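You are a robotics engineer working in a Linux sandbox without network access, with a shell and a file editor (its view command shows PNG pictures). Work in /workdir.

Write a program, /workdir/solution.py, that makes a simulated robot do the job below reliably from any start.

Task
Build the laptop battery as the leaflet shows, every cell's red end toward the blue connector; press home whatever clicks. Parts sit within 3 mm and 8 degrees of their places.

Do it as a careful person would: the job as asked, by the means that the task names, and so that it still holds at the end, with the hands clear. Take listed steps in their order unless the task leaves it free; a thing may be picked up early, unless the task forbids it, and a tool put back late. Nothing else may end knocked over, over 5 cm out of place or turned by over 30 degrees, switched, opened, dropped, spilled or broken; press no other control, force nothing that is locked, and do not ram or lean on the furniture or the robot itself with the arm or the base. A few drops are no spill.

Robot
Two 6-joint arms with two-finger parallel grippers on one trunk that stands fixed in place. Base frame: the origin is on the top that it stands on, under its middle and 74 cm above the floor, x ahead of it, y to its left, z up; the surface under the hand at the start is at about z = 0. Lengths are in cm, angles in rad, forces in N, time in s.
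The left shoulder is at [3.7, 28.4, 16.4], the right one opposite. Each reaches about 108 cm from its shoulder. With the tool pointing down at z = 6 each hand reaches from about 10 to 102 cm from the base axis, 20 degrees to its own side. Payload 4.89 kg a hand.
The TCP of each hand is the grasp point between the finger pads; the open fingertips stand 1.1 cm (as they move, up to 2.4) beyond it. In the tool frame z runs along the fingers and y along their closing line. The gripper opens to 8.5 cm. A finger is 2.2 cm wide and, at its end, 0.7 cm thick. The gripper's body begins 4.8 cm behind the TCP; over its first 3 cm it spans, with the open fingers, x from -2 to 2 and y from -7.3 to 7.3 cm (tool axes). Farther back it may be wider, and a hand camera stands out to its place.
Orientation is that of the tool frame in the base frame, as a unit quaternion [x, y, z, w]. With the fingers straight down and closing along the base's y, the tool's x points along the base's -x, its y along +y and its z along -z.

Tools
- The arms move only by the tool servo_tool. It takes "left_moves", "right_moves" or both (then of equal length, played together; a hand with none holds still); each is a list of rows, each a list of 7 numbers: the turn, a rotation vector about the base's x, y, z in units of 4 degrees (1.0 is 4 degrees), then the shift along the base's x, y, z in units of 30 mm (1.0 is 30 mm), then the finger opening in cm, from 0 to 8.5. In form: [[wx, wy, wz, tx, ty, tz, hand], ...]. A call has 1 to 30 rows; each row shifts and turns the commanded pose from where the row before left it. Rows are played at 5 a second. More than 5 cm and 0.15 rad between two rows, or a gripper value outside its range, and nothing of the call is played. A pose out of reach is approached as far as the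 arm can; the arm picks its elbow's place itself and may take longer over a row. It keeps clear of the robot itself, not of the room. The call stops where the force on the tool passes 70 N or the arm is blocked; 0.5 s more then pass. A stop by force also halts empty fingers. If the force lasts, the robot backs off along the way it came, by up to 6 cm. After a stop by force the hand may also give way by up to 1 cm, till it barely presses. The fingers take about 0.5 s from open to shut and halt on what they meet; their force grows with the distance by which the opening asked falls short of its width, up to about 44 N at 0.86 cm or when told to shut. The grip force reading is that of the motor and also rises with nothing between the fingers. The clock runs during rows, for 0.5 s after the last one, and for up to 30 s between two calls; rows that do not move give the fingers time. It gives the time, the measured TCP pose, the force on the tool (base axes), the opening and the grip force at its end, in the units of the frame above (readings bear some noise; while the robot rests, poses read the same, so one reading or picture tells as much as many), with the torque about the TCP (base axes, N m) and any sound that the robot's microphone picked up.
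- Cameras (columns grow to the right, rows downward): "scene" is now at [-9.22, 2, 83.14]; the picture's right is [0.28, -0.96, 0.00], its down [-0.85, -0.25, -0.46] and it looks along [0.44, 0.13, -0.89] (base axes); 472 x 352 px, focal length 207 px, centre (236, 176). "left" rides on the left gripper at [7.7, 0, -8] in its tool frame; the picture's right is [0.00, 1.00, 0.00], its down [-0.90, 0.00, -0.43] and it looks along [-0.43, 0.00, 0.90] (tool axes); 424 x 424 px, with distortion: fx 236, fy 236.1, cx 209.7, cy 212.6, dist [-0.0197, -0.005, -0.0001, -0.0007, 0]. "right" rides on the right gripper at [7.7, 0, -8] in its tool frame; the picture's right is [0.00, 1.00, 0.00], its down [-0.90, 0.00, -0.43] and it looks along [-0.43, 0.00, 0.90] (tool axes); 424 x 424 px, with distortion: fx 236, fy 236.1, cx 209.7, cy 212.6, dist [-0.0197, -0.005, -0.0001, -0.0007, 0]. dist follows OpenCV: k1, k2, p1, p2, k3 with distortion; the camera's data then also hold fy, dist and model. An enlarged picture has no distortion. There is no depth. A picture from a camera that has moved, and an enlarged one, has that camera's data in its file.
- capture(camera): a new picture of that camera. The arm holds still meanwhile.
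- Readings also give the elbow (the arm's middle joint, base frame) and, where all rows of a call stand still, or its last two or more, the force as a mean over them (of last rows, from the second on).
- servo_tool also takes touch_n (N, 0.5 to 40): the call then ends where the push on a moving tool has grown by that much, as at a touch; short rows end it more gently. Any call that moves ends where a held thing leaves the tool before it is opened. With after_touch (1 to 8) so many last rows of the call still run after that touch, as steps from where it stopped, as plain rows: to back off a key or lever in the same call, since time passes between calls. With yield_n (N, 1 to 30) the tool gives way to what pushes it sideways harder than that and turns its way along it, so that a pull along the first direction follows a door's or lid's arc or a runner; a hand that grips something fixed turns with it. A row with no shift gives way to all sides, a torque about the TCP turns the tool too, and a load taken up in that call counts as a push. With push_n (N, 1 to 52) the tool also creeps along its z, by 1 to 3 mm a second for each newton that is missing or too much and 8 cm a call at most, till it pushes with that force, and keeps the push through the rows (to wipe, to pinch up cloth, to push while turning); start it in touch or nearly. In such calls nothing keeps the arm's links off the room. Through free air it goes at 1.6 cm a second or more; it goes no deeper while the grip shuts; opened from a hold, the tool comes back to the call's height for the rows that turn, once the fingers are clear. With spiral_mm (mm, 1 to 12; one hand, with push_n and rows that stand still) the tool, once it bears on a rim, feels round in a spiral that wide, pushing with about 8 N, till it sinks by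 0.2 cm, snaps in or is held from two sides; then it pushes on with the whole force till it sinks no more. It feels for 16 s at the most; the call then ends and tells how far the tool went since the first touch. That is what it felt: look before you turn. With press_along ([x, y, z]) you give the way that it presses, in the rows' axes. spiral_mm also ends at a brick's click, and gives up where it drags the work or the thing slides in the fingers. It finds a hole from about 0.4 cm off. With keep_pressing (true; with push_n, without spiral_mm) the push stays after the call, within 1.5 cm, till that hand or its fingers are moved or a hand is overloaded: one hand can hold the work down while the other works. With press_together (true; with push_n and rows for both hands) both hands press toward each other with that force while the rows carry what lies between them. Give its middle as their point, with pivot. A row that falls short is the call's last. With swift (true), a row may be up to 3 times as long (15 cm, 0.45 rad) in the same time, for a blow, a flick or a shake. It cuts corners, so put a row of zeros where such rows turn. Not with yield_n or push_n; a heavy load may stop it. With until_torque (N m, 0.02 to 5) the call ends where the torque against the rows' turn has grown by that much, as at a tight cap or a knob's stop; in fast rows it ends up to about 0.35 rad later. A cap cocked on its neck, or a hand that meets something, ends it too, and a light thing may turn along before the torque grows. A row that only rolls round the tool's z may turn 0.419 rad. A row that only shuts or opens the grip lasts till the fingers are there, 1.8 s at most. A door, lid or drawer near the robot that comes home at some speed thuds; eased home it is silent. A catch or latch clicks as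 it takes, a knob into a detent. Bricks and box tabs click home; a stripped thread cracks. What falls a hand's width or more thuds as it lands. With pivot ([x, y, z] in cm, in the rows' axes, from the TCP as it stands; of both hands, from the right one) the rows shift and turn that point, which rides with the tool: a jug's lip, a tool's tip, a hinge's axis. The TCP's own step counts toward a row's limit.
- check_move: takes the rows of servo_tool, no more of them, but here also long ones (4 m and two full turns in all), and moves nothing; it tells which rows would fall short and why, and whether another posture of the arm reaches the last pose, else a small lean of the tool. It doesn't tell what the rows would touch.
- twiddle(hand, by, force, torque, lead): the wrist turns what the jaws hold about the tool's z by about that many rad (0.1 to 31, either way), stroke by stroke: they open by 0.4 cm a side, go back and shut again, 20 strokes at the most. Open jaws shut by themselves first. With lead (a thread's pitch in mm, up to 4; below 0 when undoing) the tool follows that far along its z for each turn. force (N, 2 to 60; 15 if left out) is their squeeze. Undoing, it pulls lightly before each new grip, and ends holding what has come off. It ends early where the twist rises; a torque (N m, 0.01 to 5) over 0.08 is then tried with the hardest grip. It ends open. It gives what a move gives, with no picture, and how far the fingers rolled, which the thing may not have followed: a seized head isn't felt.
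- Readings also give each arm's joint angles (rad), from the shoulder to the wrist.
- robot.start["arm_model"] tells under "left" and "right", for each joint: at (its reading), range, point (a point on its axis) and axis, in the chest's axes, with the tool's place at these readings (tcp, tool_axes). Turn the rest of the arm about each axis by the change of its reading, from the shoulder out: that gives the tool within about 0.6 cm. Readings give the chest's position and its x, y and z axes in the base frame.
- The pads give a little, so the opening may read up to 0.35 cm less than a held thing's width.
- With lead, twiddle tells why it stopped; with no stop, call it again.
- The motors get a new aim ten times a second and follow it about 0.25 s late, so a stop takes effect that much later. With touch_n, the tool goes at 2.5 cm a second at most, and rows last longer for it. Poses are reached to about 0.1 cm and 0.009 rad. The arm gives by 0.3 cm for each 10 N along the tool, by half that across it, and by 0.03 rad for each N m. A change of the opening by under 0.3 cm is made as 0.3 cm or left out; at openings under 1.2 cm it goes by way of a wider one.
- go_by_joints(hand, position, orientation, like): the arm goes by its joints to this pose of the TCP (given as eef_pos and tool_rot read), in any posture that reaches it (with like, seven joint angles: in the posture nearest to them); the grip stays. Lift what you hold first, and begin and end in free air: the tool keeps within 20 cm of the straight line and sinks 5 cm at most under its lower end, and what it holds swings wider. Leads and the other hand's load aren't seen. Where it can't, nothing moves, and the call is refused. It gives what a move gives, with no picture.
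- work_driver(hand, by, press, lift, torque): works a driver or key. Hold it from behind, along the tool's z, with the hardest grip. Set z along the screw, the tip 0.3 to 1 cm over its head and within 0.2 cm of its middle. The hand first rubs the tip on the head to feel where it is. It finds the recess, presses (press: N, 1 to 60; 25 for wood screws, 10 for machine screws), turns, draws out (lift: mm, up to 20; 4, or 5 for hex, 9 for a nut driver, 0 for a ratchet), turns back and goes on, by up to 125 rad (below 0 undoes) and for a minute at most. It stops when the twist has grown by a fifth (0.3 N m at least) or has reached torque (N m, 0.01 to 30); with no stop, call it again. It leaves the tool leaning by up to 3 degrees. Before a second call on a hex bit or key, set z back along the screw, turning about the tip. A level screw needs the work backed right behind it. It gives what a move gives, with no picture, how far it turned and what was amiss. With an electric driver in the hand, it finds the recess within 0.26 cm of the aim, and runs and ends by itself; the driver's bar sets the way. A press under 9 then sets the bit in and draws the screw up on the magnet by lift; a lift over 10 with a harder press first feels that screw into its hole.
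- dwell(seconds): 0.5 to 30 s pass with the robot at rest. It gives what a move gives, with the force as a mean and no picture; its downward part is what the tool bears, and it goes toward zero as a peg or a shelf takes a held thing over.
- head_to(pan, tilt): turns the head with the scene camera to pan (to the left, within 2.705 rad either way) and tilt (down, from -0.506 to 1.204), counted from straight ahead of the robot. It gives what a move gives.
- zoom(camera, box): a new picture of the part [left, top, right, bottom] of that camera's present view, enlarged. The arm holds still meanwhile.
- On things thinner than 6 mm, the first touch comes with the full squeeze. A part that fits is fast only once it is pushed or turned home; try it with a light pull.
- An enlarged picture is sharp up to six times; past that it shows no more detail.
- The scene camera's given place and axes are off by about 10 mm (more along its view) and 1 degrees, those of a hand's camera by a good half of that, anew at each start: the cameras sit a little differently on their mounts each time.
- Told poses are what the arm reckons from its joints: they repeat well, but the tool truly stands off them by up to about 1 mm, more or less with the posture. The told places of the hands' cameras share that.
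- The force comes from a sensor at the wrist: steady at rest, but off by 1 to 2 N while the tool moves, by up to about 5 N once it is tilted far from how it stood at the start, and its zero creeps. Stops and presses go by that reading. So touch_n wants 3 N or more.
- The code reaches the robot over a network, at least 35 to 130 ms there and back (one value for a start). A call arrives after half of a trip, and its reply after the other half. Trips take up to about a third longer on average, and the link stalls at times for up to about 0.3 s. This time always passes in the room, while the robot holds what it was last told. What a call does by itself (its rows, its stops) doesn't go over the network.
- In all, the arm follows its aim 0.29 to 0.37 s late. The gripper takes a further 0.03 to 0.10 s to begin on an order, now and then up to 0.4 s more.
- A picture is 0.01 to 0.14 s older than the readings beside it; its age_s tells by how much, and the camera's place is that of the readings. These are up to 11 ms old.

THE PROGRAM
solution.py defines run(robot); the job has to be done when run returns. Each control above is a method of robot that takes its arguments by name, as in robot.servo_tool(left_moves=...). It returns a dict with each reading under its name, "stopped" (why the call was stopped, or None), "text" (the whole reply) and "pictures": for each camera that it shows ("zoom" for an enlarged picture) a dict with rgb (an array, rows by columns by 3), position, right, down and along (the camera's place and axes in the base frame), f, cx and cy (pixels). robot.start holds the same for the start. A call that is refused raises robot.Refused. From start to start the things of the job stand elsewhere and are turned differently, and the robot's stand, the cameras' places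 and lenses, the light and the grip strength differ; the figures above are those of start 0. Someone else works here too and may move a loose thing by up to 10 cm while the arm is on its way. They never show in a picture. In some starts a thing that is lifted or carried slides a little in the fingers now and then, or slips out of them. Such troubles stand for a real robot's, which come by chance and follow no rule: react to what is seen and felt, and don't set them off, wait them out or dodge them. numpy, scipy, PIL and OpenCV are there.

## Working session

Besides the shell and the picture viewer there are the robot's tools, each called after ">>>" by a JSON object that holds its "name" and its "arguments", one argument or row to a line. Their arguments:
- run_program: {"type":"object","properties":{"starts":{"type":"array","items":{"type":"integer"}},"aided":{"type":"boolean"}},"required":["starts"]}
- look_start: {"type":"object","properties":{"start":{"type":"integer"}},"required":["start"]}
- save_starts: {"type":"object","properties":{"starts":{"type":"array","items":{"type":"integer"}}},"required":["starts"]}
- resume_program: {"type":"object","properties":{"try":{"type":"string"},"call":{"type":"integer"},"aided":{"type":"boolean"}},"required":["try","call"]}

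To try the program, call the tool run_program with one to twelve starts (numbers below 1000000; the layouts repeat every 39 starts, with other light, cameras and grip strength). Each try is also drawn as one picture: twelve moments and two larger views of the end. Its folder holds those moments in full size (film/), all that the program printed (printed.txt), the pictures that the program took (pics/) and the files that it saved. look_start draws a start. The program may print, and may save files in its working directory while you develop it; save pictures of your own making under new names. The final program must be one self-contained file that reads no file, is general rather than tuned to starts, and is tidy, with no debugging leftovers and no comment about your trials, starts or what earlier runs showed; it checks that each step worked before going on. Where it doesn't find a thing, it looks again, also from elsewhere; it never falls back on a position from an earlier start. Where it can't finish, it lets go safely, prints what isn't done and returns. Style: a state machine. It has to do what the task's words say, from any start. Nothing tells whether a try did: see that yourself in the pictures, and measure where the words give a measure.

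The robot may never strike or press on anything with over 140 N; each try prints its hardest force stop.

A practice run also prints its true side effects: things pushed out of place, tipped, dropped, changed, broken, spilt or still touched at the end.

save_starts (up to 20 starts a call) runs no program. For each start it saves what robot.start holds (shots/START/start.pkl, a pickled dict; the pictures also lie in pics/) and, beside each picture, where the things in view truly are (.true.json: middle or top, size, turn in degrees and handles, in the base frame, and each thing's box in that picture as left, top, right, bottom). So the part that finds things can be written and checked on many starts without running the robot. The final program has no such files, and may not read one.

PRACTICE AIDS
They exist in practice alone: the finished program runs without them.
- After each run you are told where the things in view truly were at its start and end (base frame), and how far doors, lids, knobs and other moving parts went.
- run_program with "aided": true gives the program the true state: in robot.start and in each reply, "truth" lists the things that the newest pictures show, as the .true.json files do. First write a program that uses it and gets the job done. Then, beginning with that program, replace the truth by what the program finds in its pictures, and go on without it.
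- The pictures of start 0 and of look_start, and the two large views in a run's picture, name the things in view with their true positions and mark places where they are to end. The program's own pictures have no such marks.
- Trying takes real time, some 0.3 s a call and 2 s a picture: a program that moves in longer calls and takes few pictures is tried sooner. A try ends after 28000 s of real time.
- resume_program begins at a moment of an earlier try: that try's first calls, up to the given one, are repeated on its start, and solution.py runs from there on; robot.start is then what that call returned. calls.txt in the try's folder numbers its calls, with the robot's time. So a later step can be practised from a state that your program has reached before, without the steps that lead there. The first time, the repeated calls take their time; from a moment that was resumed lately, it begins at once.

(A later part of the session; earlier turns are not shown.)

```bash
cd /workdir; cat src/g_task.py
```

```text
# ---------------------------------------------------------------- the job

HOVER = 3.5
LANE = 5.3


def viewpoint(target, distance, zenith, azimuth, off):
    """The hand whose camera sees target from that way, off degrees from the line of the fingers."""
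    rotation = turn(UP, azimuth + 180) @ turn(Y, off - zenith) @ DOWN
    sight = rotation @ vec(-np.sin(np.radians(off)), 0, np.cos(np.radians(off)))
    return Pose(target - distance * sight - rotation @ CAMERA.p, rotation)


def backed_off(tool, distance):
    """The hand drawn back from a grip: upward, within the plane of the pads."""
    return tool.shifted(distance * square_to(UP, tool.R[:, 1]))


def shut_tips(point, across):
    """The hand that stands with its shut fingertips on a point, their breadth along across."""
    return Pose(point + UP * fingertip(0), axes(across, -UP))


def handy(arm, tool):
    """Of a pose of the hand and the same with the fingers swapped, the one that the wrist rolls to more readily."""
    return min((tool, tool @ spin(UP, 180)), key=lambda pose: abs(arm.roll(pose) - arm.roll(arm.aim) / 2))


class Crew:
    """Both arms at the bench: how they get about, look at things and handle them."""

    def __init__(self, robot):
        self.arms = self.left, self.right = Arm(robot, "left"), Arm(robot, "right")
        self.bases = [Solid(Pose(arm.base * (1, 1, 0), turn(Y, 90)), (48, 15.2, 15.2), cylinder=True) for arm in self.arms]
        self.bench = None
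        self.arm = self.part = self.place = None    # the arm at work, its part, and the place that is being filled

    def other(self, arm):
        return self.right if arm is self.left else self.left

    def things(self, arm, without=None):
        """What the arm has to keep clear of, the floor aside."""
        other = self.other(arm)
        hand = [] if other.station else hand_solids(other.pose, other.width)
        return self.bench.things(self.part if arm.grip else without) + hand

    def solids(self, arm):
        return self.bench.floor() + self.things(arm)

    # getting about

    def go(self, arm, goal, opening=OPEN):
        stops = arm.route(goal, self.solids(arm), opening)
        if stops is None:
            raise Trouble("no free way for the %s arm" % arm.name)
        arm.move(*stops, opening=opening)

    def post(self, arm, middle):
        """Where a hand waits, with a view of its half of the bench."""
        return Pose((36, middle + (27 if arm is self.left else -35), 42), turn(Y, 8) @ DOWN)

    def to_post(self, arm):
        if arm.station != "post":
            self.go(arm, self.post(arm, self.bench.board.p[1]))
            arm.station = "post"

    def make_way(self, arm, target):
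        """Puts the other arm where it leaves room for this one to work at target: at its post, or else overhead."""
        other = self.other(arm)
        wanted = "overhead" if other.side * (target[1] - self.bench.board.p[1]) > 14 else "post"
        if arm.station == "overhead":
            self.to_post(other)
            self.to_post(arm)
        if other.station == wanted or other.station and arm.grip:
            return
        if other.station == "overhead":
            self.to_post(arm)
        self.to_post(other)
        if wanted == "overhead":
            self.to_post(arm)
            self.go(other, other.posed(vec(25, 14 * other.side, 62), -UP, 0))
            other.station = "overhead"

    def low_route(self, arm, goal, by_lane=False, then=()):
        """A way for the held part that keeps low, and off the shell if asked, so that little comes of it if it slips."""
        shell = self.bench.shell
        here, there = (shell.local(tool(arm.grip.held.p)) for tool in (arm.aim, goal))
        bends = []
        if by_lane and not self.bench.over_shell(arm.part_pose.p):
            lane = LANE if here[1] > 3 else -LANE
            bends = [(np.clip(here[0], -15.5, 15.5), lane), (there[0], lane)]
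        ways = []
        for gap in (3.4, 4.2):
            height = max(there[2], gap + arm.grip.kind.extent((goal @ arm.grip.held).R[2]))
            over = [goal.shifted(shell.R @ (vec(u, v, height) - there)) for u, v in (*bends, there[:2])]
            ways.append([arm.aim.raised(max(0, height - here[2])), *over, goal])
        return arm.route(goal, self.solids(arm), then=then, ways=ways)

    # looking

    def look(self, arm, target, distance=19, zenith=6, azimuth=180, leeway=180, apart=()):
        """Brings the camera to where it sees target from about that way, and from another than the views of apart do."""
        options = [(abs(swing) / 45 + (far - 1) * 5 + abs(off - zenith) / 10 + abs(steeper) / 8,
                    viewpoint(target, distance * far, zenith + steeper, azimuth + swing, off))
                   for far, swing, steeper, off in product((1, 1.4, 2), range(-150, 181, 30), (0, 14, -12), (6, 22, 38))
                   if abs(swing) <= leeway and zenith + steeper >= 0]
        solids, asked = self.solids(arm), 0
        for _, goal in sorted(options, key=lambda option: option[0]):
            eye = goal(CAMERA.p)
            alike = any(angle_between(eye - target, view.camera.p - target) < 22 for view in apart)
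            if asked > 24 or alike or goal.p[0] < 12 or self.bench.hidden(eye, target):
                continue
            if arm.clearance(goal, OPEN, solids + self.bases, arm.load) > 1.2:
                asked += 1
                stops = arm.route(goal, solids)
                if stops:
                    arm.move(*stops, opening=OPEN)
                    return True
        return False

    def sight_shell(self, arm):
        """Measures from above its ends where the shell lies now; it can slide a little between its brackets."""
        bench = self.bench
        if bench.sighted:
            return
        self.make_way(arm, bench.shell.p)
        for distance in (19, 26):
            ends = sorted(bench.shell([(-10, 0, 1), (10, 0, 1)]), key=lambda end: np.linalg.norm(end - arm.aim.p))
            views = [self.view_of_rim(arm, end, distance) for end in ends]
            bench.follow(find_board(views, bench.board))
            shell = measure_shell(views, bench.shell)
            if shell is not None:
                bench.shell = shell
                break
        else:
            print("The shell's rim doesn't show; the next place is left to be felt for.")
        bench.sighted = True

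    def view_of_rim(self, arm, end, distance):
        bench = self.bench
        if not self.look(arm, end, distance, 3, bearing(-bench.board.R[:, 1]), 60):
            raise Trouble("no view of the shell")
        view = arm.snap(end, 12)
        loose = [part.kind.solid(arm.part_pose if arm.grip and part is self.part else part.pose) for part in bench.parts]
        view.hide(bench.fitted() + loose, 0.12)
        return view

    def look_closely(self):
        """Views of the part from above and from its sides; none if the arm can't get there."""
        arm, part, kind = self.arm, self.part, self.part.kind
        twist, views = (0, 15, -15, 8, -8)[(part.failures + self.bench.misses) % 5], []
        for zenith, azimuth, leeway in [(6, 180, 180)] + [(35, side + twist, kind.leeway) for side in kind.sides(part.pose)]:
            if not self.look(arm, part.pose.p, max(19, 0.85 * kind.field), zenith, azimuth, leeway, views):
                return []
            views.append(arm.snap(part.pose.p, kind.field + (2 if part.proven else 4)))
        return views

    def find_mark(self, pose, views):
        """The pose of the fuse or the connector with its z out of the marked face, for which it looks at the ends."""
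        arm, kind = self.arm, self.part.kind
        for sign in sorted((1, -1), key=lambda s: s * pose.R[0, 2]):
            if kind.orient(pose, views) is None and self.look(arm, pose.p, 19, 38, bearing(sign * pose.R[:, 2]), 30):
                views.append(arm.snap(pose.p, kind.field))
        return kind.named(pose, views)

    def find_top(self, pose):
        """The pose of a slab that lies flat with its z toward the top edge, for which it looks at both ends face on."""
        arm, kind, uprightness = self.arm, self.part.kind, 0
        for end in kind.ends(pose):
            tilt = angle_between(end.R[:, 2], UP)
            if self.look(arm, end.p, 15, tilt, *((bearing(end.R[:, 2]), 30) if tilt > 12 else (180, 180))):
                uprightness += kind.uprightness(end, arm.snap(end.p, 4))
        return pose if uprightness >= 0 else pose @ spin(X, 180)

    def right_way_up(self, pose, views):
        """The part's pose with its z toward what is to be its top."""
        if isinstance(self.part.kind, Block):
            return self.find_mark(pose, views)
        if isinstance(self.part.kind, Slab) and abs(pose.R[2, 2]) < 0.6:
            return self.find_top(pose)
        return pose

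    # taking hold and letting go

    def seat_for(self, grip):
        """Of the seat's poses that look alike, the one that suits the grip best, and what speaks against it; or None."""
        arm, bench, options = self.arm, self.bench, []
        for seat in bench.seats(self.place):
            tool = grip.tool_at(seat)
            if arm.clearance(tool.raised(0.3), grip.width + 1, bench.floor() + bench.leaflet_solids()) > 0.2:
                room = arm.clearance(tool, grip.width, bench.fitted((PLATE,)))
                options.append((seat, abs(arm.roll(tool)) / 240 + 4 * max(0, 0.45 - room)))
        return min(options, key=lambda option: option[1], default=None)

    def make_room(self, grip, floor, things):
        """Sets how wide the fingers open for a grip, and gives the room that they then have; 0 if they have none."""
        arm = self.arm
        for slack in grip.kind.slacks:
            grip.opening = min(OPEN, grip.width + slack)
            grip.grounded = grip.flush and arm.clearance(grip.tool, grip.opening, floor + things) < 0.08
            tool = grip.tool.raised(0.3 * grip.grounded)
            if min(arm.clearance(tool, opening, floor) for opening in (grip.width, grip.opening)) < 0.05:
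                continue
            room = min(arm.clearance(tool.shifted(rise * grip.way_out), grip.opening, things) for rise in (0, 1, HOVER))
            if room > 0.08:
                return min(room, 0.5) - (grip.kind.slacks[0] - slack) / 8
        return 0

    def any_room(self, grips):
        floor, things = self.bench.floor(), self.things(self.arm, self.part) + self.bases
        return any(grip.from_above and self.make_room(grip, floor, things) for grip in grips)

    def pushes(self):
        """Pushes that bring the part to where a grip has room, the shortest first: the hand's first pose, and its way."""
        arm, bench, pose, kind = self.arm, self.bench, self.part.pose, self.part.kind
        walls = self.things(arm, self.part) + self.bases + ([] if bench.over_board(pose.p) else bench.floor()[1:])
        body, heading = pose(kind.points), bearing(pose.R[:, np.argmax(kind.size)])
        foot = vec(*pose.p[:2], body[:, 2].min() + 0.15)
        least = np.clip(min(wall.distance(body).min() for wall in walls), -0.1, 0.2) - 0.1
        for length, askew, side in product((2, 4, 5, 7, 11), (0, 6, -6, 12, -12, 22, -22), (0, 90, 180, 270)):
            axis, way = (turn(UP, heading + side + degrees) @ X for degrees in (0, askew))
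            path, goal = np.linspace(0, length, 2 * length + 1)[:, None] * way, pose.shifted(length * way)
            swept = np.vstack(body + path[:, None])
            if bench.ground(goal.p + 2 * way) != bench.ground(pose.p) or any(wall.distance(swept).min() < least for wall in walls):
                continue
            behind = foot - axis * (kind.extent(axis @ pose.R) + 1.6)
            hands = (tips for aside in (0, 0.5, -0.5, 1, -1) for tips in sorted(
                (shut_tips(behind + aside * np.cross(UP, axis), turn(UP, degrees) @ axis) for degrees in (0, 90, 180, 270)),
                key=lambda tips: abs(arm.roll(tips))))
            tips = next((tips for tips in hands if all(arm.clearance(tips.shifted(shift), 0, walls) > 0.05 for shift in path[::2])), None)
            if tips and self.any_room(kind.grips(goal, self.place)):
                yield tips, (length + 0.5) * way

    def roomy(self, grips, without):
        """Those of the grips that have room, the most natural first, each with what speaks against it."""
        arm = self.arm
        floor, things = self.bench.floor(), self.things(arm, without) + self.bases
        for cost, grip in sorted(((g.cost + abs(arm.roll(g.tool)) / 120, g) for g in grips if g.from_above), key=lambda option: option[0]):
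            choice = self.seat_for(grip) if grip.purpose == "fit" and without is self.part else (None, 0)
            room = choice and self.make_room(grip, floor, things)
            if room:
                yield cost + choice[1] - 3 * room, grip

    def plan_grip(self, grips, without, passed_over=0):
        """The best of the grips that has room and is in reach, with the way to it; or None."""
        arm, options = self.arm, self.roomy(grips, without)
        best = sorted(islice(options, 17), key=lambda option: option[0])
        first = min(passed_over, len(best) // 2)
        for _, grip in chain(best[first:], best[:first], islice(options, passed_over % 3, None, 3)):
            hover = grip.tool.shifted(HOVER * grip.way_out)
            grip.stops = arm.route(hover, self.solids(arm), grip.opening, then=[grip.tool, hover])
            if grip.stops:
                return grip
        return None

    def aim_again(self, grip):
        """Corrects the grip by a look from just above the part, which somebody may also have moved meanwhile."""
        arm, part, kind = self.arm, self.part, self.part.kind
        view = arm.snap(part.pose.p, kind.field)
        pose, support = fit(kind, part.pose, [view], vec(0.15, 0.15, 0.01, 0.1, 0.1, 3), reach=0.35)
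        if support < 0.3 or pose.cm_from(part.pose) > 0.3 or kind.astray(part.pose, view):
            if part.doubted is None or part.doubted.cm_from(part.pose) > 0.2:
                part.doubted = part.pose
                raise Trouble("the %s seems to have moved" % kind.name)
            return
        if kind.size[0] > 10:
            pose = pose.shifted(-part.pose.local(pose.p)[0] * pose.R[:, 0])
        grip.part_pose, part.pose = pose @ part.pose.inverse() @ grip.part_pose, pose

    def take(self, grip):
        """Comes down from over the part, shuts the fingers on it, and notes where it sits in them."""
        arm, kind = self.arm, grip.kind
        arm.move(grip.tool.shifted(2.2 * grip.way_out), step=1.0)
        if grip.grounded:
            touched = arm.feel(grip.tool.raised(-0.25), 4, fast_for=1.5)
        else:
            touched = arm.feel(grip.tool, 5, step=0.25, fast_for=1.0)
        if touched and arm.pose.p[2] - grip.tool.p[2] > (0.4 if grip.grounded else 0.2):
            raise Trouble("the fingers met something on the way to the %s" % kind.name)
< truncated lines 282-623 >
...urs = [other for other in self.bench.neighbours(part) if not (isinstance(other.kind, Slab) and other.proven)]
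        if neighbours and part.failures % 2 == 0:
            self.part = min(neighbours, key=lambda other: (other.failures, other.pose.cm_from(part.pose)))
            return "examine"
        return "nudge" if part.proven else "choose"

    def nudge(self):
        """Pushes the part along with the shut fingertips, to where there is room to take it."""
        bench, part = self.bench, self.part
        self.arm = arm = self.left if part.pose.p[1] - bench.board.p[1] > 14 else self.right
        self.make_way(arm, part.pose.p)
        for tips, way in islice(self.pushes(), 6):
            stops = arm.route(tips.raised(3), self.solids(arm), 0, then=[tips, tips.shifted(way)])
            if stops:
                arm.move(*stops, opening=0)
                bench.sighted = bench.sighted and not bench.over_shell(part.pose.p, 5)
                if arm.feel(tips.raised(-0.2), 4, fast_for=2.0) and arm.pose.p[2] > tips.p[2] + 0.2:
                    raise Trouble("the fingers met something beside the %s" % part.kind.name)
                arm.feel(arm.aim.shifted(way), 10, step=0.3)
                part.pose = part.pose.shifted(unit(way) * max(0, (arm.pose.p - tips.p) @ unit(way) - 0.5))
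                part.proven = part.pressed = False
                arm.move(arm.aim.shifted(-0.4 * unit(way)), arm.aim.shifted(-0.4 * unit(way)).raised(HOVER), step=1.0)
                break
        return "choose"

    def shove(self):
        """Pushes a plate that rides with one end on the rim back along its slot, so that it drops in."""
        self.arm = arm = self.right
        bench = self.bench
        self.make_way(arm, bench.shell.p)
        seat = bench.seats(self.place)[0]
        side = np.sign(seat.local(self.part.pose.p)[1])
        flush = seat((0.3, side * (PLATE.size[1] / 2 + PAD_HALF - 0.05), 1.15 if side > 0 else 0.3))
        tips = handy(arm, shut_tips(flush + 1.8 * side * seat.R[:, 1], seat.R[:, 1]))
        self.go(arm, tips.raised(2.5), 0)
        bench.sighted = self.part.pressed = False
        if not arm.feel(tips, 4, fast_for=1.6):
            arm.feel(tips.shifted(-1.8 * side * seat.R[:, 1]), 5)
            arm.move(arm.aim.shifted(0.5 * side * seat.R[:, 1]), step=0.3)
        arm.move(arm.aim.raised(2.5), step=0.7)
        return "choose"

    def pick(self):
        """Takes the part, from where it lies or from the other hand."""
        arm, part, grip = self.arm, self.part, self.grip
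        giver = self.other(arm)
        arm.move(*grip.stops, opening=grip.opening)
        self.aim_again(grip)
        part.failures += 1
        self.take(grip)
        part.failures -= 1
        part.pressed, arm.grip = False, grip
        if giver.grip:
            opening, giver.grip = giver.grip.opening, None
            giver.set_fingers(opening)
            giver.move(giver.aim.shifted(-2 * giver.aim.R[:, 2]), step=0.5)
            giver.move(giver.aim.shifted(-6 * giver.aim.R[:, 2]), step=1.5)
            self.to_post(giver)
        else:
            self.bench.sighted = self.bench.sighted and not self.bench.over_shell(part.pose.p, 1)
            if arm.feel(arm.aim.shifted(1.2 * grip.way_out), 18, step=0.3):
                self.let_go(arm, grip.opening)
                raise Trouble("the %s is caught" % part.kind.name)
            arm.move(arm.aim.shifted(1.8 * grip.way_out), step=1.0)
        return {"fit": "insert", "pass": "hand_over"}.get(grip.purpose, "set_aside")

    def hand_over(self):
        """Holds a slab that lay flat out to the other hand, which is to take it by its top."""
        giver, taker, bench, part, kind = self.arm, self.other(self.arm), self.bench, self.part, self.part.kind
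        toward = giver.side * bench.board.R[:, 0]
        approach = turn(np.cross(toward, UP), 52) @ -UP
        solids, options = self.solids(giver) + self.bases, []
        for (u, v), sign in product(Bench.CLEARINGS, (1, -1)):
            tool = Pose((0, 0, 0), axes(sign * bench.board.R[:, 1], approach))
            tool = tool.shifted(bench.board((u, v, 4.6)) - tool(giver.grip.held.p))
            takes = [grip.tool for grip in kind.fitting_grips(tool @ giver.grip.held, self.place) if grip.from_above]
            if giver.clearance(tool, giver.width, solids, giver.load) > 1 and any(taker.clearance(t, 6, solids) > 1.5 for t in takes):
                options.append((tool.cm_from(giver.aim) / 15 + abs(giver.roll(tool)) / 90 + abs(u - 14) / 10, tool))
        options.sort(key=lambda option: option[0])
        stops = next(filter(None, (self.low_route(giver, tool) for _, tool in options[2 * part.failures:] or options)), None)
        part.failures += 1
        if stops is None:
            raise Trouble("no room to hand the %s over" % kind.name)
        giver.move(*stops, step=2.5)
        part.pose = giver.part_pose
        self.to_post(taker)
        self.arm, views = taker, []
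        for swing in (-25, 25) if kind is PLATE else ():
            if self.look(taker, part.pose.p, 19, 60, bearing(toward) + swing, 30, views):
                views.append(taker.snap(part.pose.p, kind.field))
        pose, support = fit(kind, part.pose, views, vec(0.3, 0.2, 0.3, 6, 5, 2), giver.pose.R, 0.5)
        part.pose = pose if support > 0.3 else part.pose
        self.grip = self.plan_grip(kind.fitting_grips(part.pose, self.place), part)
        if self.grip is None:
            raise Trouble("the other hand cannot take the %s" % kind.name)
        part.failures -= 1
        return "pick"

    def set_aside(self):
        """Puts the part down on a clear stretch of the board, rolled over if the grip is for that."""
        arm, bench, part, grip = self.arm, self.bench, self.part, self.arm.grip
        wanted = part.kind is self.place.kind
        spots = self.clear_spots(grip)
        spots = spots[min(3 * part.failures, len(spots) // 2):][:30]
        part.failures += 1
        for tool in chain(filter(self.workable, spots) if wanted and grip.purpose == "move" else (), spots):
            stops = self.low_route(arm, tool.raised(3), then=[tool])
            if stops and self.is_free(tool, stops):
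                self.put_down(arm, 3.4)
                part.failures, part.inverted = 0, part.inverted and grip.purpose != "roll"
                if part.kind is COVER:
                    bench.places[-1].upright = [place for place in bench.places if isinstance(place.kind, Slab)]
                return "examine" if wanted and grip.purpose == "roll" else "choose"
        self.put_down(arm, arm.part_pose.p[2] - bench.ground(arm.part_pose.p))
        raise Trouble("no room to put the %s aside" % part.kind.name)

    # putting it in

    def insert(self):
        """Carries the part to its place and lowers it in by feel."""
        arm, bench, part, kind = self.arm, self.bench, self.part, self.part.kind
        for _ in range(2):
            self.sight_shell(arm)
            seat = (self.seat_for(arm.grip) or [None])[0]
            stops = seat and self.low_route(arm, arm.grip.tool_at(seat).raised(kind.entry + 1.2), kind.size[0] < 10)
            if not stops:
                raise Trouble("no way to the place of the %s" % kind.name)
            arm.move(*stops, step=2.5)
            self.check_hold()
            bench.sighted = False
            if not arm.feel(arm.grip.tool_at(seat).raised(kind.entry + 0.1), 5, step=0.25) and self.feel_in(seat):
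                part.pose = seat
                self.let_go(arm, arm.grip.width + kind.release)
                return "press"
            arm.move(arm.aim.raised(2), step=1.0)
            if kind is COVER:
                break
        part.failures += 1
        raise Trouble("the %s does not go in" % kind.name)

    def press(self):
        """Feels with shut fingers how high the part stands, and presses it home where it is made to snap or sits tight."""
        arm, part, kind = self.arm, self.part, self.part.kind
        self.heights = []
        for x in kind.press_points:
            tips = self.tips_on(x)
            self.go(arm, tips.raised(2.5), 0)
            self.bench.sighted = False
            height = self.height_under(arm, tips)
            force = 52 if kind.snaps and not self.snapped else 20 if height > 0.12 else 0
            if force and -0.4 < height < kind.caught + 0.25:
                arm.push(force, tips.p[2] - 0.4)
                arm.move(tips.raised(height + 0.7), step=0.5)
                height = self.height_under(arm, tips)
            self.heights.append(height)
            arm.move(tips.raised(2.5), step=1.0)
        part.pressed = True
        return "check"

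    def check(self):
        """Judges whether the part is home: by its snap, by how high it stands, and by sight where it has play."""
        arm, bench, place, part, kind = self.arm, self.bench, self.place, self.part, self.part.kind
        home = all(abs(height) < 0.28 for height in self.heights)
        if kind.snaps:
            home = self.snapped
            part.inverted = kind is CLAMP and not home and abs(self.heights[0]) < 0.12
        elif home and kind.play is not None:
            twin = bench.shell.inverse() @ part.pose
            self.sight_shell(arm)
            seat = bench.shell @ twin
            if not self.look(arm, seat.p, 19, 3, bearing(-bench.board.R[:, 1]), 60):
                raise Trouble("no view of the %s" % kind.name)
            part.pose, support = fit(kind, seat, [arm.snap(seat.p, kind.field)], vec(0.3, 0.2, 0.01, 0.5, 0.5, 3), seat.R, 0.5)
            off = np.abs(seat.local(part.pose.p)[:2])
            home = np.all(off < kind.play) and part.pose.degrees_from(seat) < 6 and support > (0.4 if kind is CIRCUIT else 0.6)
        if home:
            place.filled = True
            bench.parts.remove(part)
        else:
            print("The %s is not home." % kind.name)
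            part.proven = False
        return "choose"

    # keeping the thin parts upright

    def inspect_circuit(self):
        """Looks down on the protection board to see whether it leans in its channel."""
        self.arm = arm = self.right
        bench, circuit = self.bench, self.place.upright[0]
        self.sight_shell(arm)
        self.make_way(arm, bench.shell.p)
        seat = bench.seats(circuit)[0]
        if circuit.corrections < 8 and self.look(arm, seat.p, 19, 3, bearing(-bench.board.R[:, 1]), 60):
            self.overhang = CIRCUIT.overhang(arm.snap(seat.p, CIRCUIT.field), seat)
            if abs(self.overhang) > 0.125:
                circuit.corrections += 1
                return "prop_up"
        self.place.upright.pop(0)
        return "choose"

    def prop_up(self):
        """Sets the shut fingertips on the leaning board's top edge, between two clamps, and draws it upright."""
        arm, bench = self.arm, self.bench
        seat = bench.seats(self.place.upright[0])[0]
        tips = handy(arm, shut_tips(seat((-1.0, self.overhang, CIRCUIT.size[2] / 2)), seat.R[:, 0]))
        back = -1.3 * self.overhang * seat.R[:, 1]
        self.go(arm, tips.raised(2.5), 0)
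        bench.sighted = False
        self.height_under(arm, tips)
        pressing = arm.aim.raised(-0.1)
        arm.play([pressing] + arm.sweep(pressing, pressing.shifted(back), step=0.08) + [pressing.shifted(back)] * 2)
        arm.move(arm.aim.raised(0.5), step=0.15)
        arm.move(arm.aim.raised(2), step=1.0)
        return "choose"

    def inspect_plate(self):
        """Looks along a contact plate in the shell to see whether it has come to lean, or has left its slot."""
        self.arm = arm = self.right
        bench, plate = self.bench, self.place.upright[0]
        self.sight_shell(arm)
        self.make_way(arm, bench.shell.p)
        seat = bench.seats(plate)[0]
        if plate.corrections < 8 and self.look(arm, seat((0, -1.3, 0.5)), 17, 45, bearing(-bench.shell.R[:, 1]), 0):
            pose, support = STANDING_PLATE.measure(seat, [arm.snap(seat((0, -1.0, 0.6)), 5.5)])
            self.lean = np.degrees(np.arcsin(pose.R[:, 2] @ seat.R[:, 0]))
            if support < 0.5 or abs(self.lean) > 4.5:
                plate.corrections += 1
                if support >= 0.5 and plate.corrections % 3:
                    return "straighten"
                plate.filled = False
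                bench.parts.append(Part(PLATE, seat))
                return "choose"
        self.place.upright.pop(0)
        return "choose"

    def straighten(self):
        """Sets the open fingers astride the leaning plate's near top corner, which stands clear, and pushes it upright."""
        arm, bench = self.arm, self.bench
        seat = bench.seats(self.place.upright[0])[0]
        tips = handy(arm, shut_tips(seat((0, -1.9 - PAD_HALF, 0.58)), seat.R[:, 1]))
        self.go(arm, tips.raised(2.5), 1.5)
        bench.sighted = False
        arm.feel(tips, 4, fast_for=1.6)
        if arm.pose.p[2] < tips.p[2] + 0.15:
            pushed = tips.shifted(-np.sign(self.lean) * arm.width / 2 * seat.R[:, 0])
            arm.feel(pushed, 4, step=0.08)
            arm.move(tips, step=0.15)
        arm.move(tips.raised(2.5), step=0.7)
        return "choose"

    # trouble and the end

    def recover(self):
        """Backs the hands off and sees what they still hold, so that the job can be taken up again from what is seen."""
        held = any(arm.grip for arm in self.arms)
        for arm in sorted(self.arms, key=lambda arm: arm.grip is not None):
            if not arm.is_at(arm.aim, 0.2, 1):
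                arm.play(arm.sweep(arm.aim, arm.pose, step=1.0))
            if arm.grip:
                arm.set_fingers(0)
                if not arm.has(arm.grip):
                    self.note_fall(arm.part_pose)
                    arm.grip = None
            if arm.station is None and arm.pose.p[2] < TRAVEL_HEIGHT + 3:
                if arm.grip is None:
                    arm.set_fingers(max(arm.opening, arm.width + 0.6))
                outward = square_to(arm.aim.p - arm.base, UP) * max(0, 2.5 - arm.elbow_room(arm.aim))
                arm.feel(backed_off(arm.aim, 2.5).shifted(outward), 20, step=0.4)
        if self.bench is None:
            return "survey"
        self.bench.sighted = False
        holder = next((arm for arm in self.arms if arm.grip), None)
        if holder:
            self.to_post(self.other(holder))
            self.arm = holder
            return "set_aside"
        return "examine" if held else "choose" if self.place else "calibrate"

    def leave(self):
        """Puts down what is still held and takes both hands clear of the work."""
        if self.bench is not None:
            for arm in sorted(self.arms, key=lambda arm: (arm.grip is None, arm.station == "overhead")):
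                if arm.grip:
                    self.put_down(arm, arm.part_pose.p[2] - self.bench.ground(arm.part_pose.p))
                self.to_post(arm)
        return "end"


def run(robot):
    Assembly(robot).run()
```

```bash
cd /workdir; sed -n 278,628p src/g_task.py
```

```text
        else:
            touched = arm.feel(grip.tool, 5, step=0.25, fast_for=1.0)
        if touched and arm.pose.p[2] - grip.tool.p[2] > (0.4 if grip.grounded else 0.2):
            raise Trouble("the fingers met something on the way to the %s" % kind.name)
        middle = arm.pose.local(grip.part_pose.p) * (1, 0, 1)
        if touched and grip.grounded:
            middle[2] = fingertip(grip.width) - kind.boundary(grip.part_pose.R[2])
            arm.play([arm.aim.raised(-0.06)])
        arm.set_fingers(grip.width - 0.6 if grip.purpose == "pass" else 0)
        self.bench.sighted = self.bench.sighted and np.linalg.norm(arm.force[:2]) < 3
        if not arm.has(grip):
            raise Trouble("the fingers missed the %s" % kind.name)
        grip.held = Pose(middle, grip.held.R)

    def check_hold(self):
        """Sees whether the part has slid down in the fingers, or is held elsewhere than by its middle."""
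        arm, grip = self.arm, self.arm.grip
        if not arm.has(grip):
            raise Trouble("the %s is no longer in the fingers" % grip.kind.name)
        views = [arm.snap(arm.part_pose.p, max(grip.kind.field, 9))]
        _, as_taken = fit(grip.kind, arm.part_pose, views, vec(0.03, 0.02, 0.03, 0.3, 1, 0.3), arm.pose.R, 0.15)
        pose, support = fit(grip.kind, arm.part_pose, views, vec(0.03, 0.02, 0.4, 0.3, 3, 0.3), arm.pose.R, 0.5)
        if support > max(0.4, as_taken + 0.12):
            grip.held = arm.pose.inverse() @ pose
        pose = grip.kind.astray(arm.part_pose, views[0])
        if pose:
            grip.held = arm.pose.inverse() @ pose
            raise Trouble("the %s is held off its middle" % grip.kind.name)

    def let_go(self, arm, opening):
        arm.grip = None
        arm.set_fingers(opening)
        arm.move(backed_off(arm.aim, 1.0), step=0.35)
        arm.move(backed_off(arm.aim, HOVER), step=1.5)

    def put_down(self, arm, fall):
        """Lowers the held part, by fall at the most, onto what is under it and leaves it there."""
        arm.feel(arm.aim.raised(-fall), 4, fast_for=fall - 1.1)
        arm.move(arm.aim.raised(0.08))
        self.part.pose = arm.part_pose
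        self.let_go(arm, arm.grip.opening)

    def clear_spots(self, grip):
        """Poses of the hand that put the held part down on a clear stretch of the board, the best first."""
        arm, bench, kind = self.arm, self.bench, grip.kind
        along = max(np.eye(3), key=lambda axis: (abs(axis @ grip.landing) < 0.75) * (axis @ kind.size))
        resting, floor, things = axes(along, -grip.landing).T, bench.floor(), self.things(arm) + self.bases
        options = []
        for (u, v), yaw in product(Bench.CLEARINGS, range(0, 360, 45)):
            pose = bench.board @ Pose((u, v, grip.landing_height), turn(UP, yaw) @ resting)
            if arm.side * (pose.p[1] - bench.board.p[1]) > -14 and all(map(bench.over_board, pose(corners(kind.size + 1)))):
                tool, room = grip.tool_at(pose), min(solid.distance(pose(kind.points)).min() for solid in things)
                awkward = abs(arm.roll(tool)) / 90 + 2 * abs(np.sin(np.radians(yaw))) + 3 * (pose.cm_from(grip.part_pose) < 3)
                if room > 0.8:
                    options.append((pose.cm_from(arm.pose) / 25 + awkward - min(room, 4), tool))
        return [tool for _, tool in sorted(options, key=lambda option: option[0])
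                if arm.clearance(tool, grip.opening, things) > 0.6 and arm.clearance(tool.raised(0.3), grip.width, floor) > 0.1]

    def workable(self, tool):
        """Whether the held part, put down from this pose, leaves room for a grip that gets on with it."""
        kind, pose = self.part.kind, laid_flat(tool @ self.arm.grip.held)
        return self.any_room(chain(kind.fitting_grips(pose, self.place), kind.righting_grips(pose)))

    def is_free(self, tool, stops):
        """Carries the held part to over a spot, and looks whether something has come to lie there meanwhile."""
        arm = self.arm
        arm.move(*stops, step=2.5)
        view = arm.snap(tool(arm.grip.held.p), 14)
        view.hide([self.part.kind.solid(arm.part_pose)], 0.4)
        self.bench.take_in(view)
        return arm.clearance(tool, arm.grip.opening, self.things(arm), arm.load) > 0.4

    def note_fall(self, pose):
        """Expects the part, which has left the fingers at pose, to lie below that."""
        bench, part = self.bench, self.part
        rest = bench.top + 0.6 if bench.over_shell(pose.p) else bench.ground(pose.p)
        part.pose = pose.raised(min(0, rest + min(part.kind.size) / 2 - pose.p[2]))
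        part.proven = part.pressed = part.inverted = False
        bench.sighted = bench.sighted and not bench.over_shell(pose.p, 5)

    # fitting

    def feel_in(self, seat):
        """Lowers the part at and round its seat, going on from wherever it got lower, till it sinks in; False if never."""
        arm, bench, kind = self.arm, self.bench, self.place.kind
        battery, opening = bench.battery(), arm.grip.width + kind.release
        drop = next(d for d in np.arange(0, 1.3, 0.05) if d > 1.1 or arm.clearance(arm.grip.tool_at(seat.raised(d)), opening, battery) > -0.03)
        drop = drop if drop > 0.18 and not kind.snaps else -0.1 - 0.04 * kind.gentle

        def gap_at(spot):
            along, across, around = spot * kind.steps
            goal = arm.grip.tool_at(seat.shifted(bench.shell.R @ vec(along, across, 0)) @ spin(UP, around))
            over = goal.raised(kind.entry + 0.1)
            arm.move(arm.aim.raised(np.clip(over.p[2] - arm.aim.p[2], 0, 0.5)), over, step=0.7)
            arm.settle()
            if arm.feel(goal.raised(drop), kind.gentle):
                arm.play([arm.aim.raised(0.03)])
            return arm.pose.p[2] - goal.p[2]

        nudges = sorted(product(range(-3, 4), range(-3, 4), (0, 1, -1)), key=lambda n: np.linalg.norm(n * vec(1.1, 1, 1.9)))
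        gaps, centre = {}, (0, 0, 0)
        while len(gaps) < 23:
            spot = next(spot for spot in (tuple(np.add(centre, nudge)) for nudge in nudges) if spot not in gaps)
            gaps[spot] = gap_at(spot)
            if self.snapped or gaps[spot] < max(kind.caught, drop + 0.15):
                return True
            if gaps[spot] < gaps[centre] - kind.lead:
                centre = spot
        lowest = min(gaps, key=gaps.get)
        sunk = kind.snaps and gaps[lowest] < min(np.median(list(gaps.values())) - 0.15, kind.caught + 0.3)
        return sunk and gap_at(lowest) < gaps[lowest] + 0.08

    @property
    def snapped(self):
        """Whether a catch has been heard to take for the place that is being filled."""
        return self.place.kind.snaps and self.left.snaps + self.right.snaps > self.place.snaps_before

    def tips_on(self, x):
        """The hand that stands with its shut fingertips on the part's top, x along from its middle."""
        pose, kind = self.part.pose, self.part.kind
        return handy(self.arm, shut_tips(pose((x, 0, kind.size[2] / 2)), pose.R @ np.cross(kind.closing, UP)))

    @staticmethod
    def height_under(arm, tips):
        """How much higher than expected the shut fingertips meet what is under them."""
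        arm.feel(tips.raised(-0.7), 5, fast_for=arm.aim.p[2] - tips.p[2] - 0.8)
        return arm.pose.p[2] - tips.p[2]


class Assembly(Crew):
    """The state machine.  Each state is a method that returns the name of the next state."""

    TRIES, SETBACKS = 24, 80
    CALIBRATION_VIEWS = ((90, 36, 24, 18, 0), (90, -8, 19, 12, 0), (0, 4, 22, 12, -8), (0, 2, 32, 12, 0), (0, 4, 22, 12, 8),
                         (-90, -8, 19, 12, 0), (-90, 36, 24, 18, 0))

    def __init__(self, robot):
        super().__init__(robot)
        self.troubles = (Trouble, robot.Refused, ArithmeticError, ValueError, RuntimeError, cv2.error)
        self.setbacks = 0
        self.grip = None        # the grip that is planned
        self.lost = None        # where a part was last expected in vain
        self.heights = []       # how much too high the part that was put in last stands, at each point felt
        self.lean = 0.0         # of the plate that was inspected last, in degrees toward the connector
        self.overhang = 0.0     # of the protection board's top edge, toward the far side

    def run(self):
        state = "survey"
        while state != "end":
            try:
                state = getattr(self, state)()
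            except self.troubles as trouble:
                print("%s: %s" % (state, trouble))
                self.setbacks += 1
                state = "end" if self.setbacks > self.SETBACKS + 4 else "leave" if self.setbacks > self.SETBACKS else "recover"
        missing = [str(place) for place in (self.bench.places if self.bench else leaflet_steps()) if not place.filled]
        print("Not done: " + "; ".join(missing) if missing else "The battery is built.")

    # getting to know the bench

    def survey(self):
        """Finds the lower shell by the red plus signs on its floor."""
        for middle in (10, -5, 25):
            for arm in self.arms:
                arm.move(arm.aim.raised(max(0, 38 - arm.aim.p[2])), self.post(arm, middle))
            for arm, view in [(arm, arm.snap()) for arm in self.arms]:
                dark = view.blobs(view.value < 0.4 * np.percentile(view.value, 85), 1.8)
                for spot in sorted((m for m, area, _ in dark if 50 < area < 400 and 12 < m[0] < 58), key=lambda m: m[0]):
                    shell = find_crosses(arm.snap(spot, 31), 1.0 + FLOOR)[0]
                    if shell is not None:
                        self.bench = Bench(shell, self.bases)
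                        return "calibrate"
        print("The lower shell is nowhere to be seen.")
        return "leave"

    def calibrate(self):
        """Finds how each camera sits on its hand, from the plus signs seen from several ways, and makes the arms agree."""
        bench = self.bench
        near = bearing(-bench.shell.R[:, 1])
        for arm in self.arms:
            if arm.calibrated:
                continue
            self.make_way(arm, bench.shell.p)
            target, sightings, solids = bench.shell(CROSSES.mean(axis=0) - X), [], self.solids(arm)
            for swing, zenith, distance, off, aside in self.CALIBRATION_VIEWS:
                goal = viewpoint(target + aside * bench.shell.R[:, 0], distance, zenith, near + swing, off)
                stops = arm.clearance(goal, OPEN, solids) > 0.8 and arm.route(goal, solids)
                if stops:
                    arm.move(*stops, opening=OPEN)
                    view = arm.snap(target, 22)
                    sightings.append((view, find_crosses(view, bench.top + FLOOR, bench.shell)[1]))
            if sum(len(crosses) >= 4 for _, crosses in sightings) < 4:
                raise Trouble("too few views of the plus signs")
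            shell, error = solve_mount(arm, sightings, bench.shell)
            if error > 0.06:
                arm.mount = Pose((0, 0, 0))
                raise Trouble("the views of the plus signs disagree")
            if self.other(arm).calibrated:
                arm.offset = bench.shell.p - shell.p
                arm.snap()
            else:
                bench.board = bench.shell = shell
            arm.calibrated = True
        return "take_stock"

    def take_stock(self):
        """Finds the leaflet, which the arms must not touch, and the loose parts."""
        bench, arm = self.bench, self.right
        self.make_way(arm, bench.shell.p)
        for height, stations in ((27, (-8, 7)), (32, (0, 14)), (32, (-14, 0))):
            views = []
            for u in stations:
                self.go(arm, Pose(bench.board((u, 1, height)), turn(UP, bearing(bench.board.R[:, 1])) @ turn(Y, -8) @ DOWN))
                views.append(arm.snap())
                bench.take_in(arm.snap(bench.board((23, -3, 1)), 19))
            leaflet = find_leaflet(*views, leaflet_pose(bench.board((2, 17, -1)), bearing(bench.board.R[:, 0])))
            if leaflet is not None:
                bench.leaflet, bench.leaflet_width = leaflet, LEAFLET_SIZE[0] + 1
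                break
        self.to_post(arm)
        for arm, u in product((self.right, self.left), (10, 37)):
            bench.take_in(arm.snap(bench.board((-arm.side * u, 3, 0)), 44))
        return "sound"

    def sound(self):
        """Touches the board beside the shell with each hand, to learn how high its fingertips really stand."""
        bench = self.bench
        for arm in self.arms:
            self.make_way(arm, bench.shell.p)
            for u, v in ((9, -LANE), (-9, -LANE), (0, -LANE), (0, LANE)):
                tips = handy(arm, shut_tips(bench.board((u, v, 0)), bench.board.R[:, 0]))
                if arm.clearance(tips, 0, self.things(arm)) > 0.5:
                    self.go(arm, tips.raised(3), 0)
                    height = self.height_under(arm, tips)
                    arm.move(tips.raised(3), step=1.0)
                    if height < 0.45:
                        arm.trim(-height * UP)
                    if abs(height) < 0.45:
                        break
        return "choose"

    def search(self):
        """Looks round where a part was lost, then all over the bench from several places, till none of its kind is missing."""
        bench, kind = self.bench, self.place.kind
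        for view in self.searching_views():
            bench.take_in(view)
            if bench.wanted(kind) <= 0:
                return "choose"
        self.place.searched = True
        if bench.rejected or bench.known(kind):
            bench.rejected = []
            return "choose"
        print("A %s is nowhere to be found." % kind.name)
        return "leave"

    def searching_views(self):
        bench, (lost, self.lost) = self.bench, (self.lost, None)
        if lost is not None:
            arm = self.left if lost[1] - bench.board.p[1] > 13 else self.right
            self.make_way(arm, lost)
            for zenith, azimuth in ((8, 180), (30, 240), (30, 120)):
                if self.look(arm, lost, 30, zenith, azimuth):
                    yield arm.snap(lost, 28)
        for (x, height), u in product(((31, 30), (22, 24), (42, 36)), (0, 18, -18, 36, -36)):
            arm, below = self.left if u < 0 else self.right, vec(x, bench.board.p[1] - u, 0)
            self.make_way(arm, below)
            stops = arm.route(Pose(below + height * UP, turn(Y, 8) @ DOWN), self.solids(arm))
            if stops:
                arm.move(*stops, opening=OPEN)
                for ahead, aside in product((-10, 12), (-10, 10)):
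                    yield arm.snap(below + (ahead, aside, 0), 28)

    # getting hold of a part

    def choose(self):
        """Takes the leaflet's next open place and a part for it."""
        bench = self.bench
        place = self.place = next((place for place in bench.places if not place.filled), None)
        if place is None:
            return "leave"
        if place.upright:
            return "inspect_plate" if place.upright[0].kind is PLATE else "inspect_circuit"
        if place.tries == 0:
            place.snaps_before = self.left.snaps + self.right.snaps
        place.tries += 1
        if place.tries > self.TRIES:
            print("The %s could not be put in." % place)
            return "leave"
        parts = bench.known(place.kind)
        if bench.wanted(place.kind) > 0 and not (place.searched and parts):
            return "search"
        self.part = min(parts, key=lambda part: (part.failures, not bench.over_shell(part.pose.p, 3), part.pose.cm_from(bench.shell)))
        return "examine"

    def examine(self):
        """Measures the part from close by, and chooses the hand and the grip."""
        bench, part, kind = self.bench, self.part, self.part.kind
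        on_left, seen = part.pose.p[1] - bench.board.p[1] > (-14 if kind is CELL else 14), False
        for self.arm in self.arms if on_left else self.arms[::-1]:
            if np.linalg.norm((part.pose.p - self.arm.base)[:2]) > SPAN:
                continue
            if not (kind is COVER and bench.over_shell(part.pose.p, 4)):
                self.sight_shell(self.arm)
            self.make_way(self.arm, part.pose.p)
            views = self.look_closely()
            if not views:
                continue
            pose, support = kind.recognise(part, views, bench)
            if support < (0.36 if bench.over_shell(pose.p) else 0.45):
                return "miss"
            seen, self.lost = True, None
            bench.update(part, self.right_way_up(pose, views))
            bench.note_neighbours(part, views)
            if isinstance(kind, Slab) and kind is not self.place.kind:
                return "choose"
            place, seat = bench.place_of(part)
            if part.inverted:
                part.pose = (seat or part.pose) @ spin(X, 180)
            elif place and not part.pressed and kind is self.place.kind:
                place.snaps_before = self.place.snaps_before
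                self.place, part.pose = place, seat
                return "press"
            fitting = kind is self.place.kind and bench.sighted
            self.grip = self.plan_grip(kind.grips(part.pose, self.place) if fitting else kind.moving_grips(part.pose), part, part.failures)
            if self.grip:
                return "clear_way" if part.failures % 6 == 4 else "pick"
        return "clear_way" if seen or part.proven else "miss"

    def miss(self):
        """Strikes off a part that doesn't show where it was expected; a false sighting does not count as a try."""
        bench, part = self.bench, self.part
        print("The %s is not where it was expected." % part.kind.name)
        bench.strike_off(part)
        self.lost = part.pose.p if self.lost is None else self.lost
        self.place.tries -= bench.wanted(part.kind) <= 0
        return "choose"

    def clear_way(self):
        """No grip has room, or none works: takes another part first, or moves a neighbour away, or pushes this one into the open."""
        part = self.part
        part.failures += 1
        if part.kind is self.place.kind is PLATE and part.pose.cm_from(self.bench.seats(self.place)[0]) < 1.6:
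            return "shove"
        if part.failures == 1 or part.kind is not self.place.kind:
            return "choose"
        neighbours = [other for other in self.bench.neighbours(part) if not (isinstance(other.kind, Slab) and other.proven)]
        if neighbours and part.failures % 2 == 0:
            self.part = min(neighbours, key=lambda other: (other.failures, other.pose.cm_from(part.pose)))
            return "examine"
        return "nudge" if part.proven else "choose"
```

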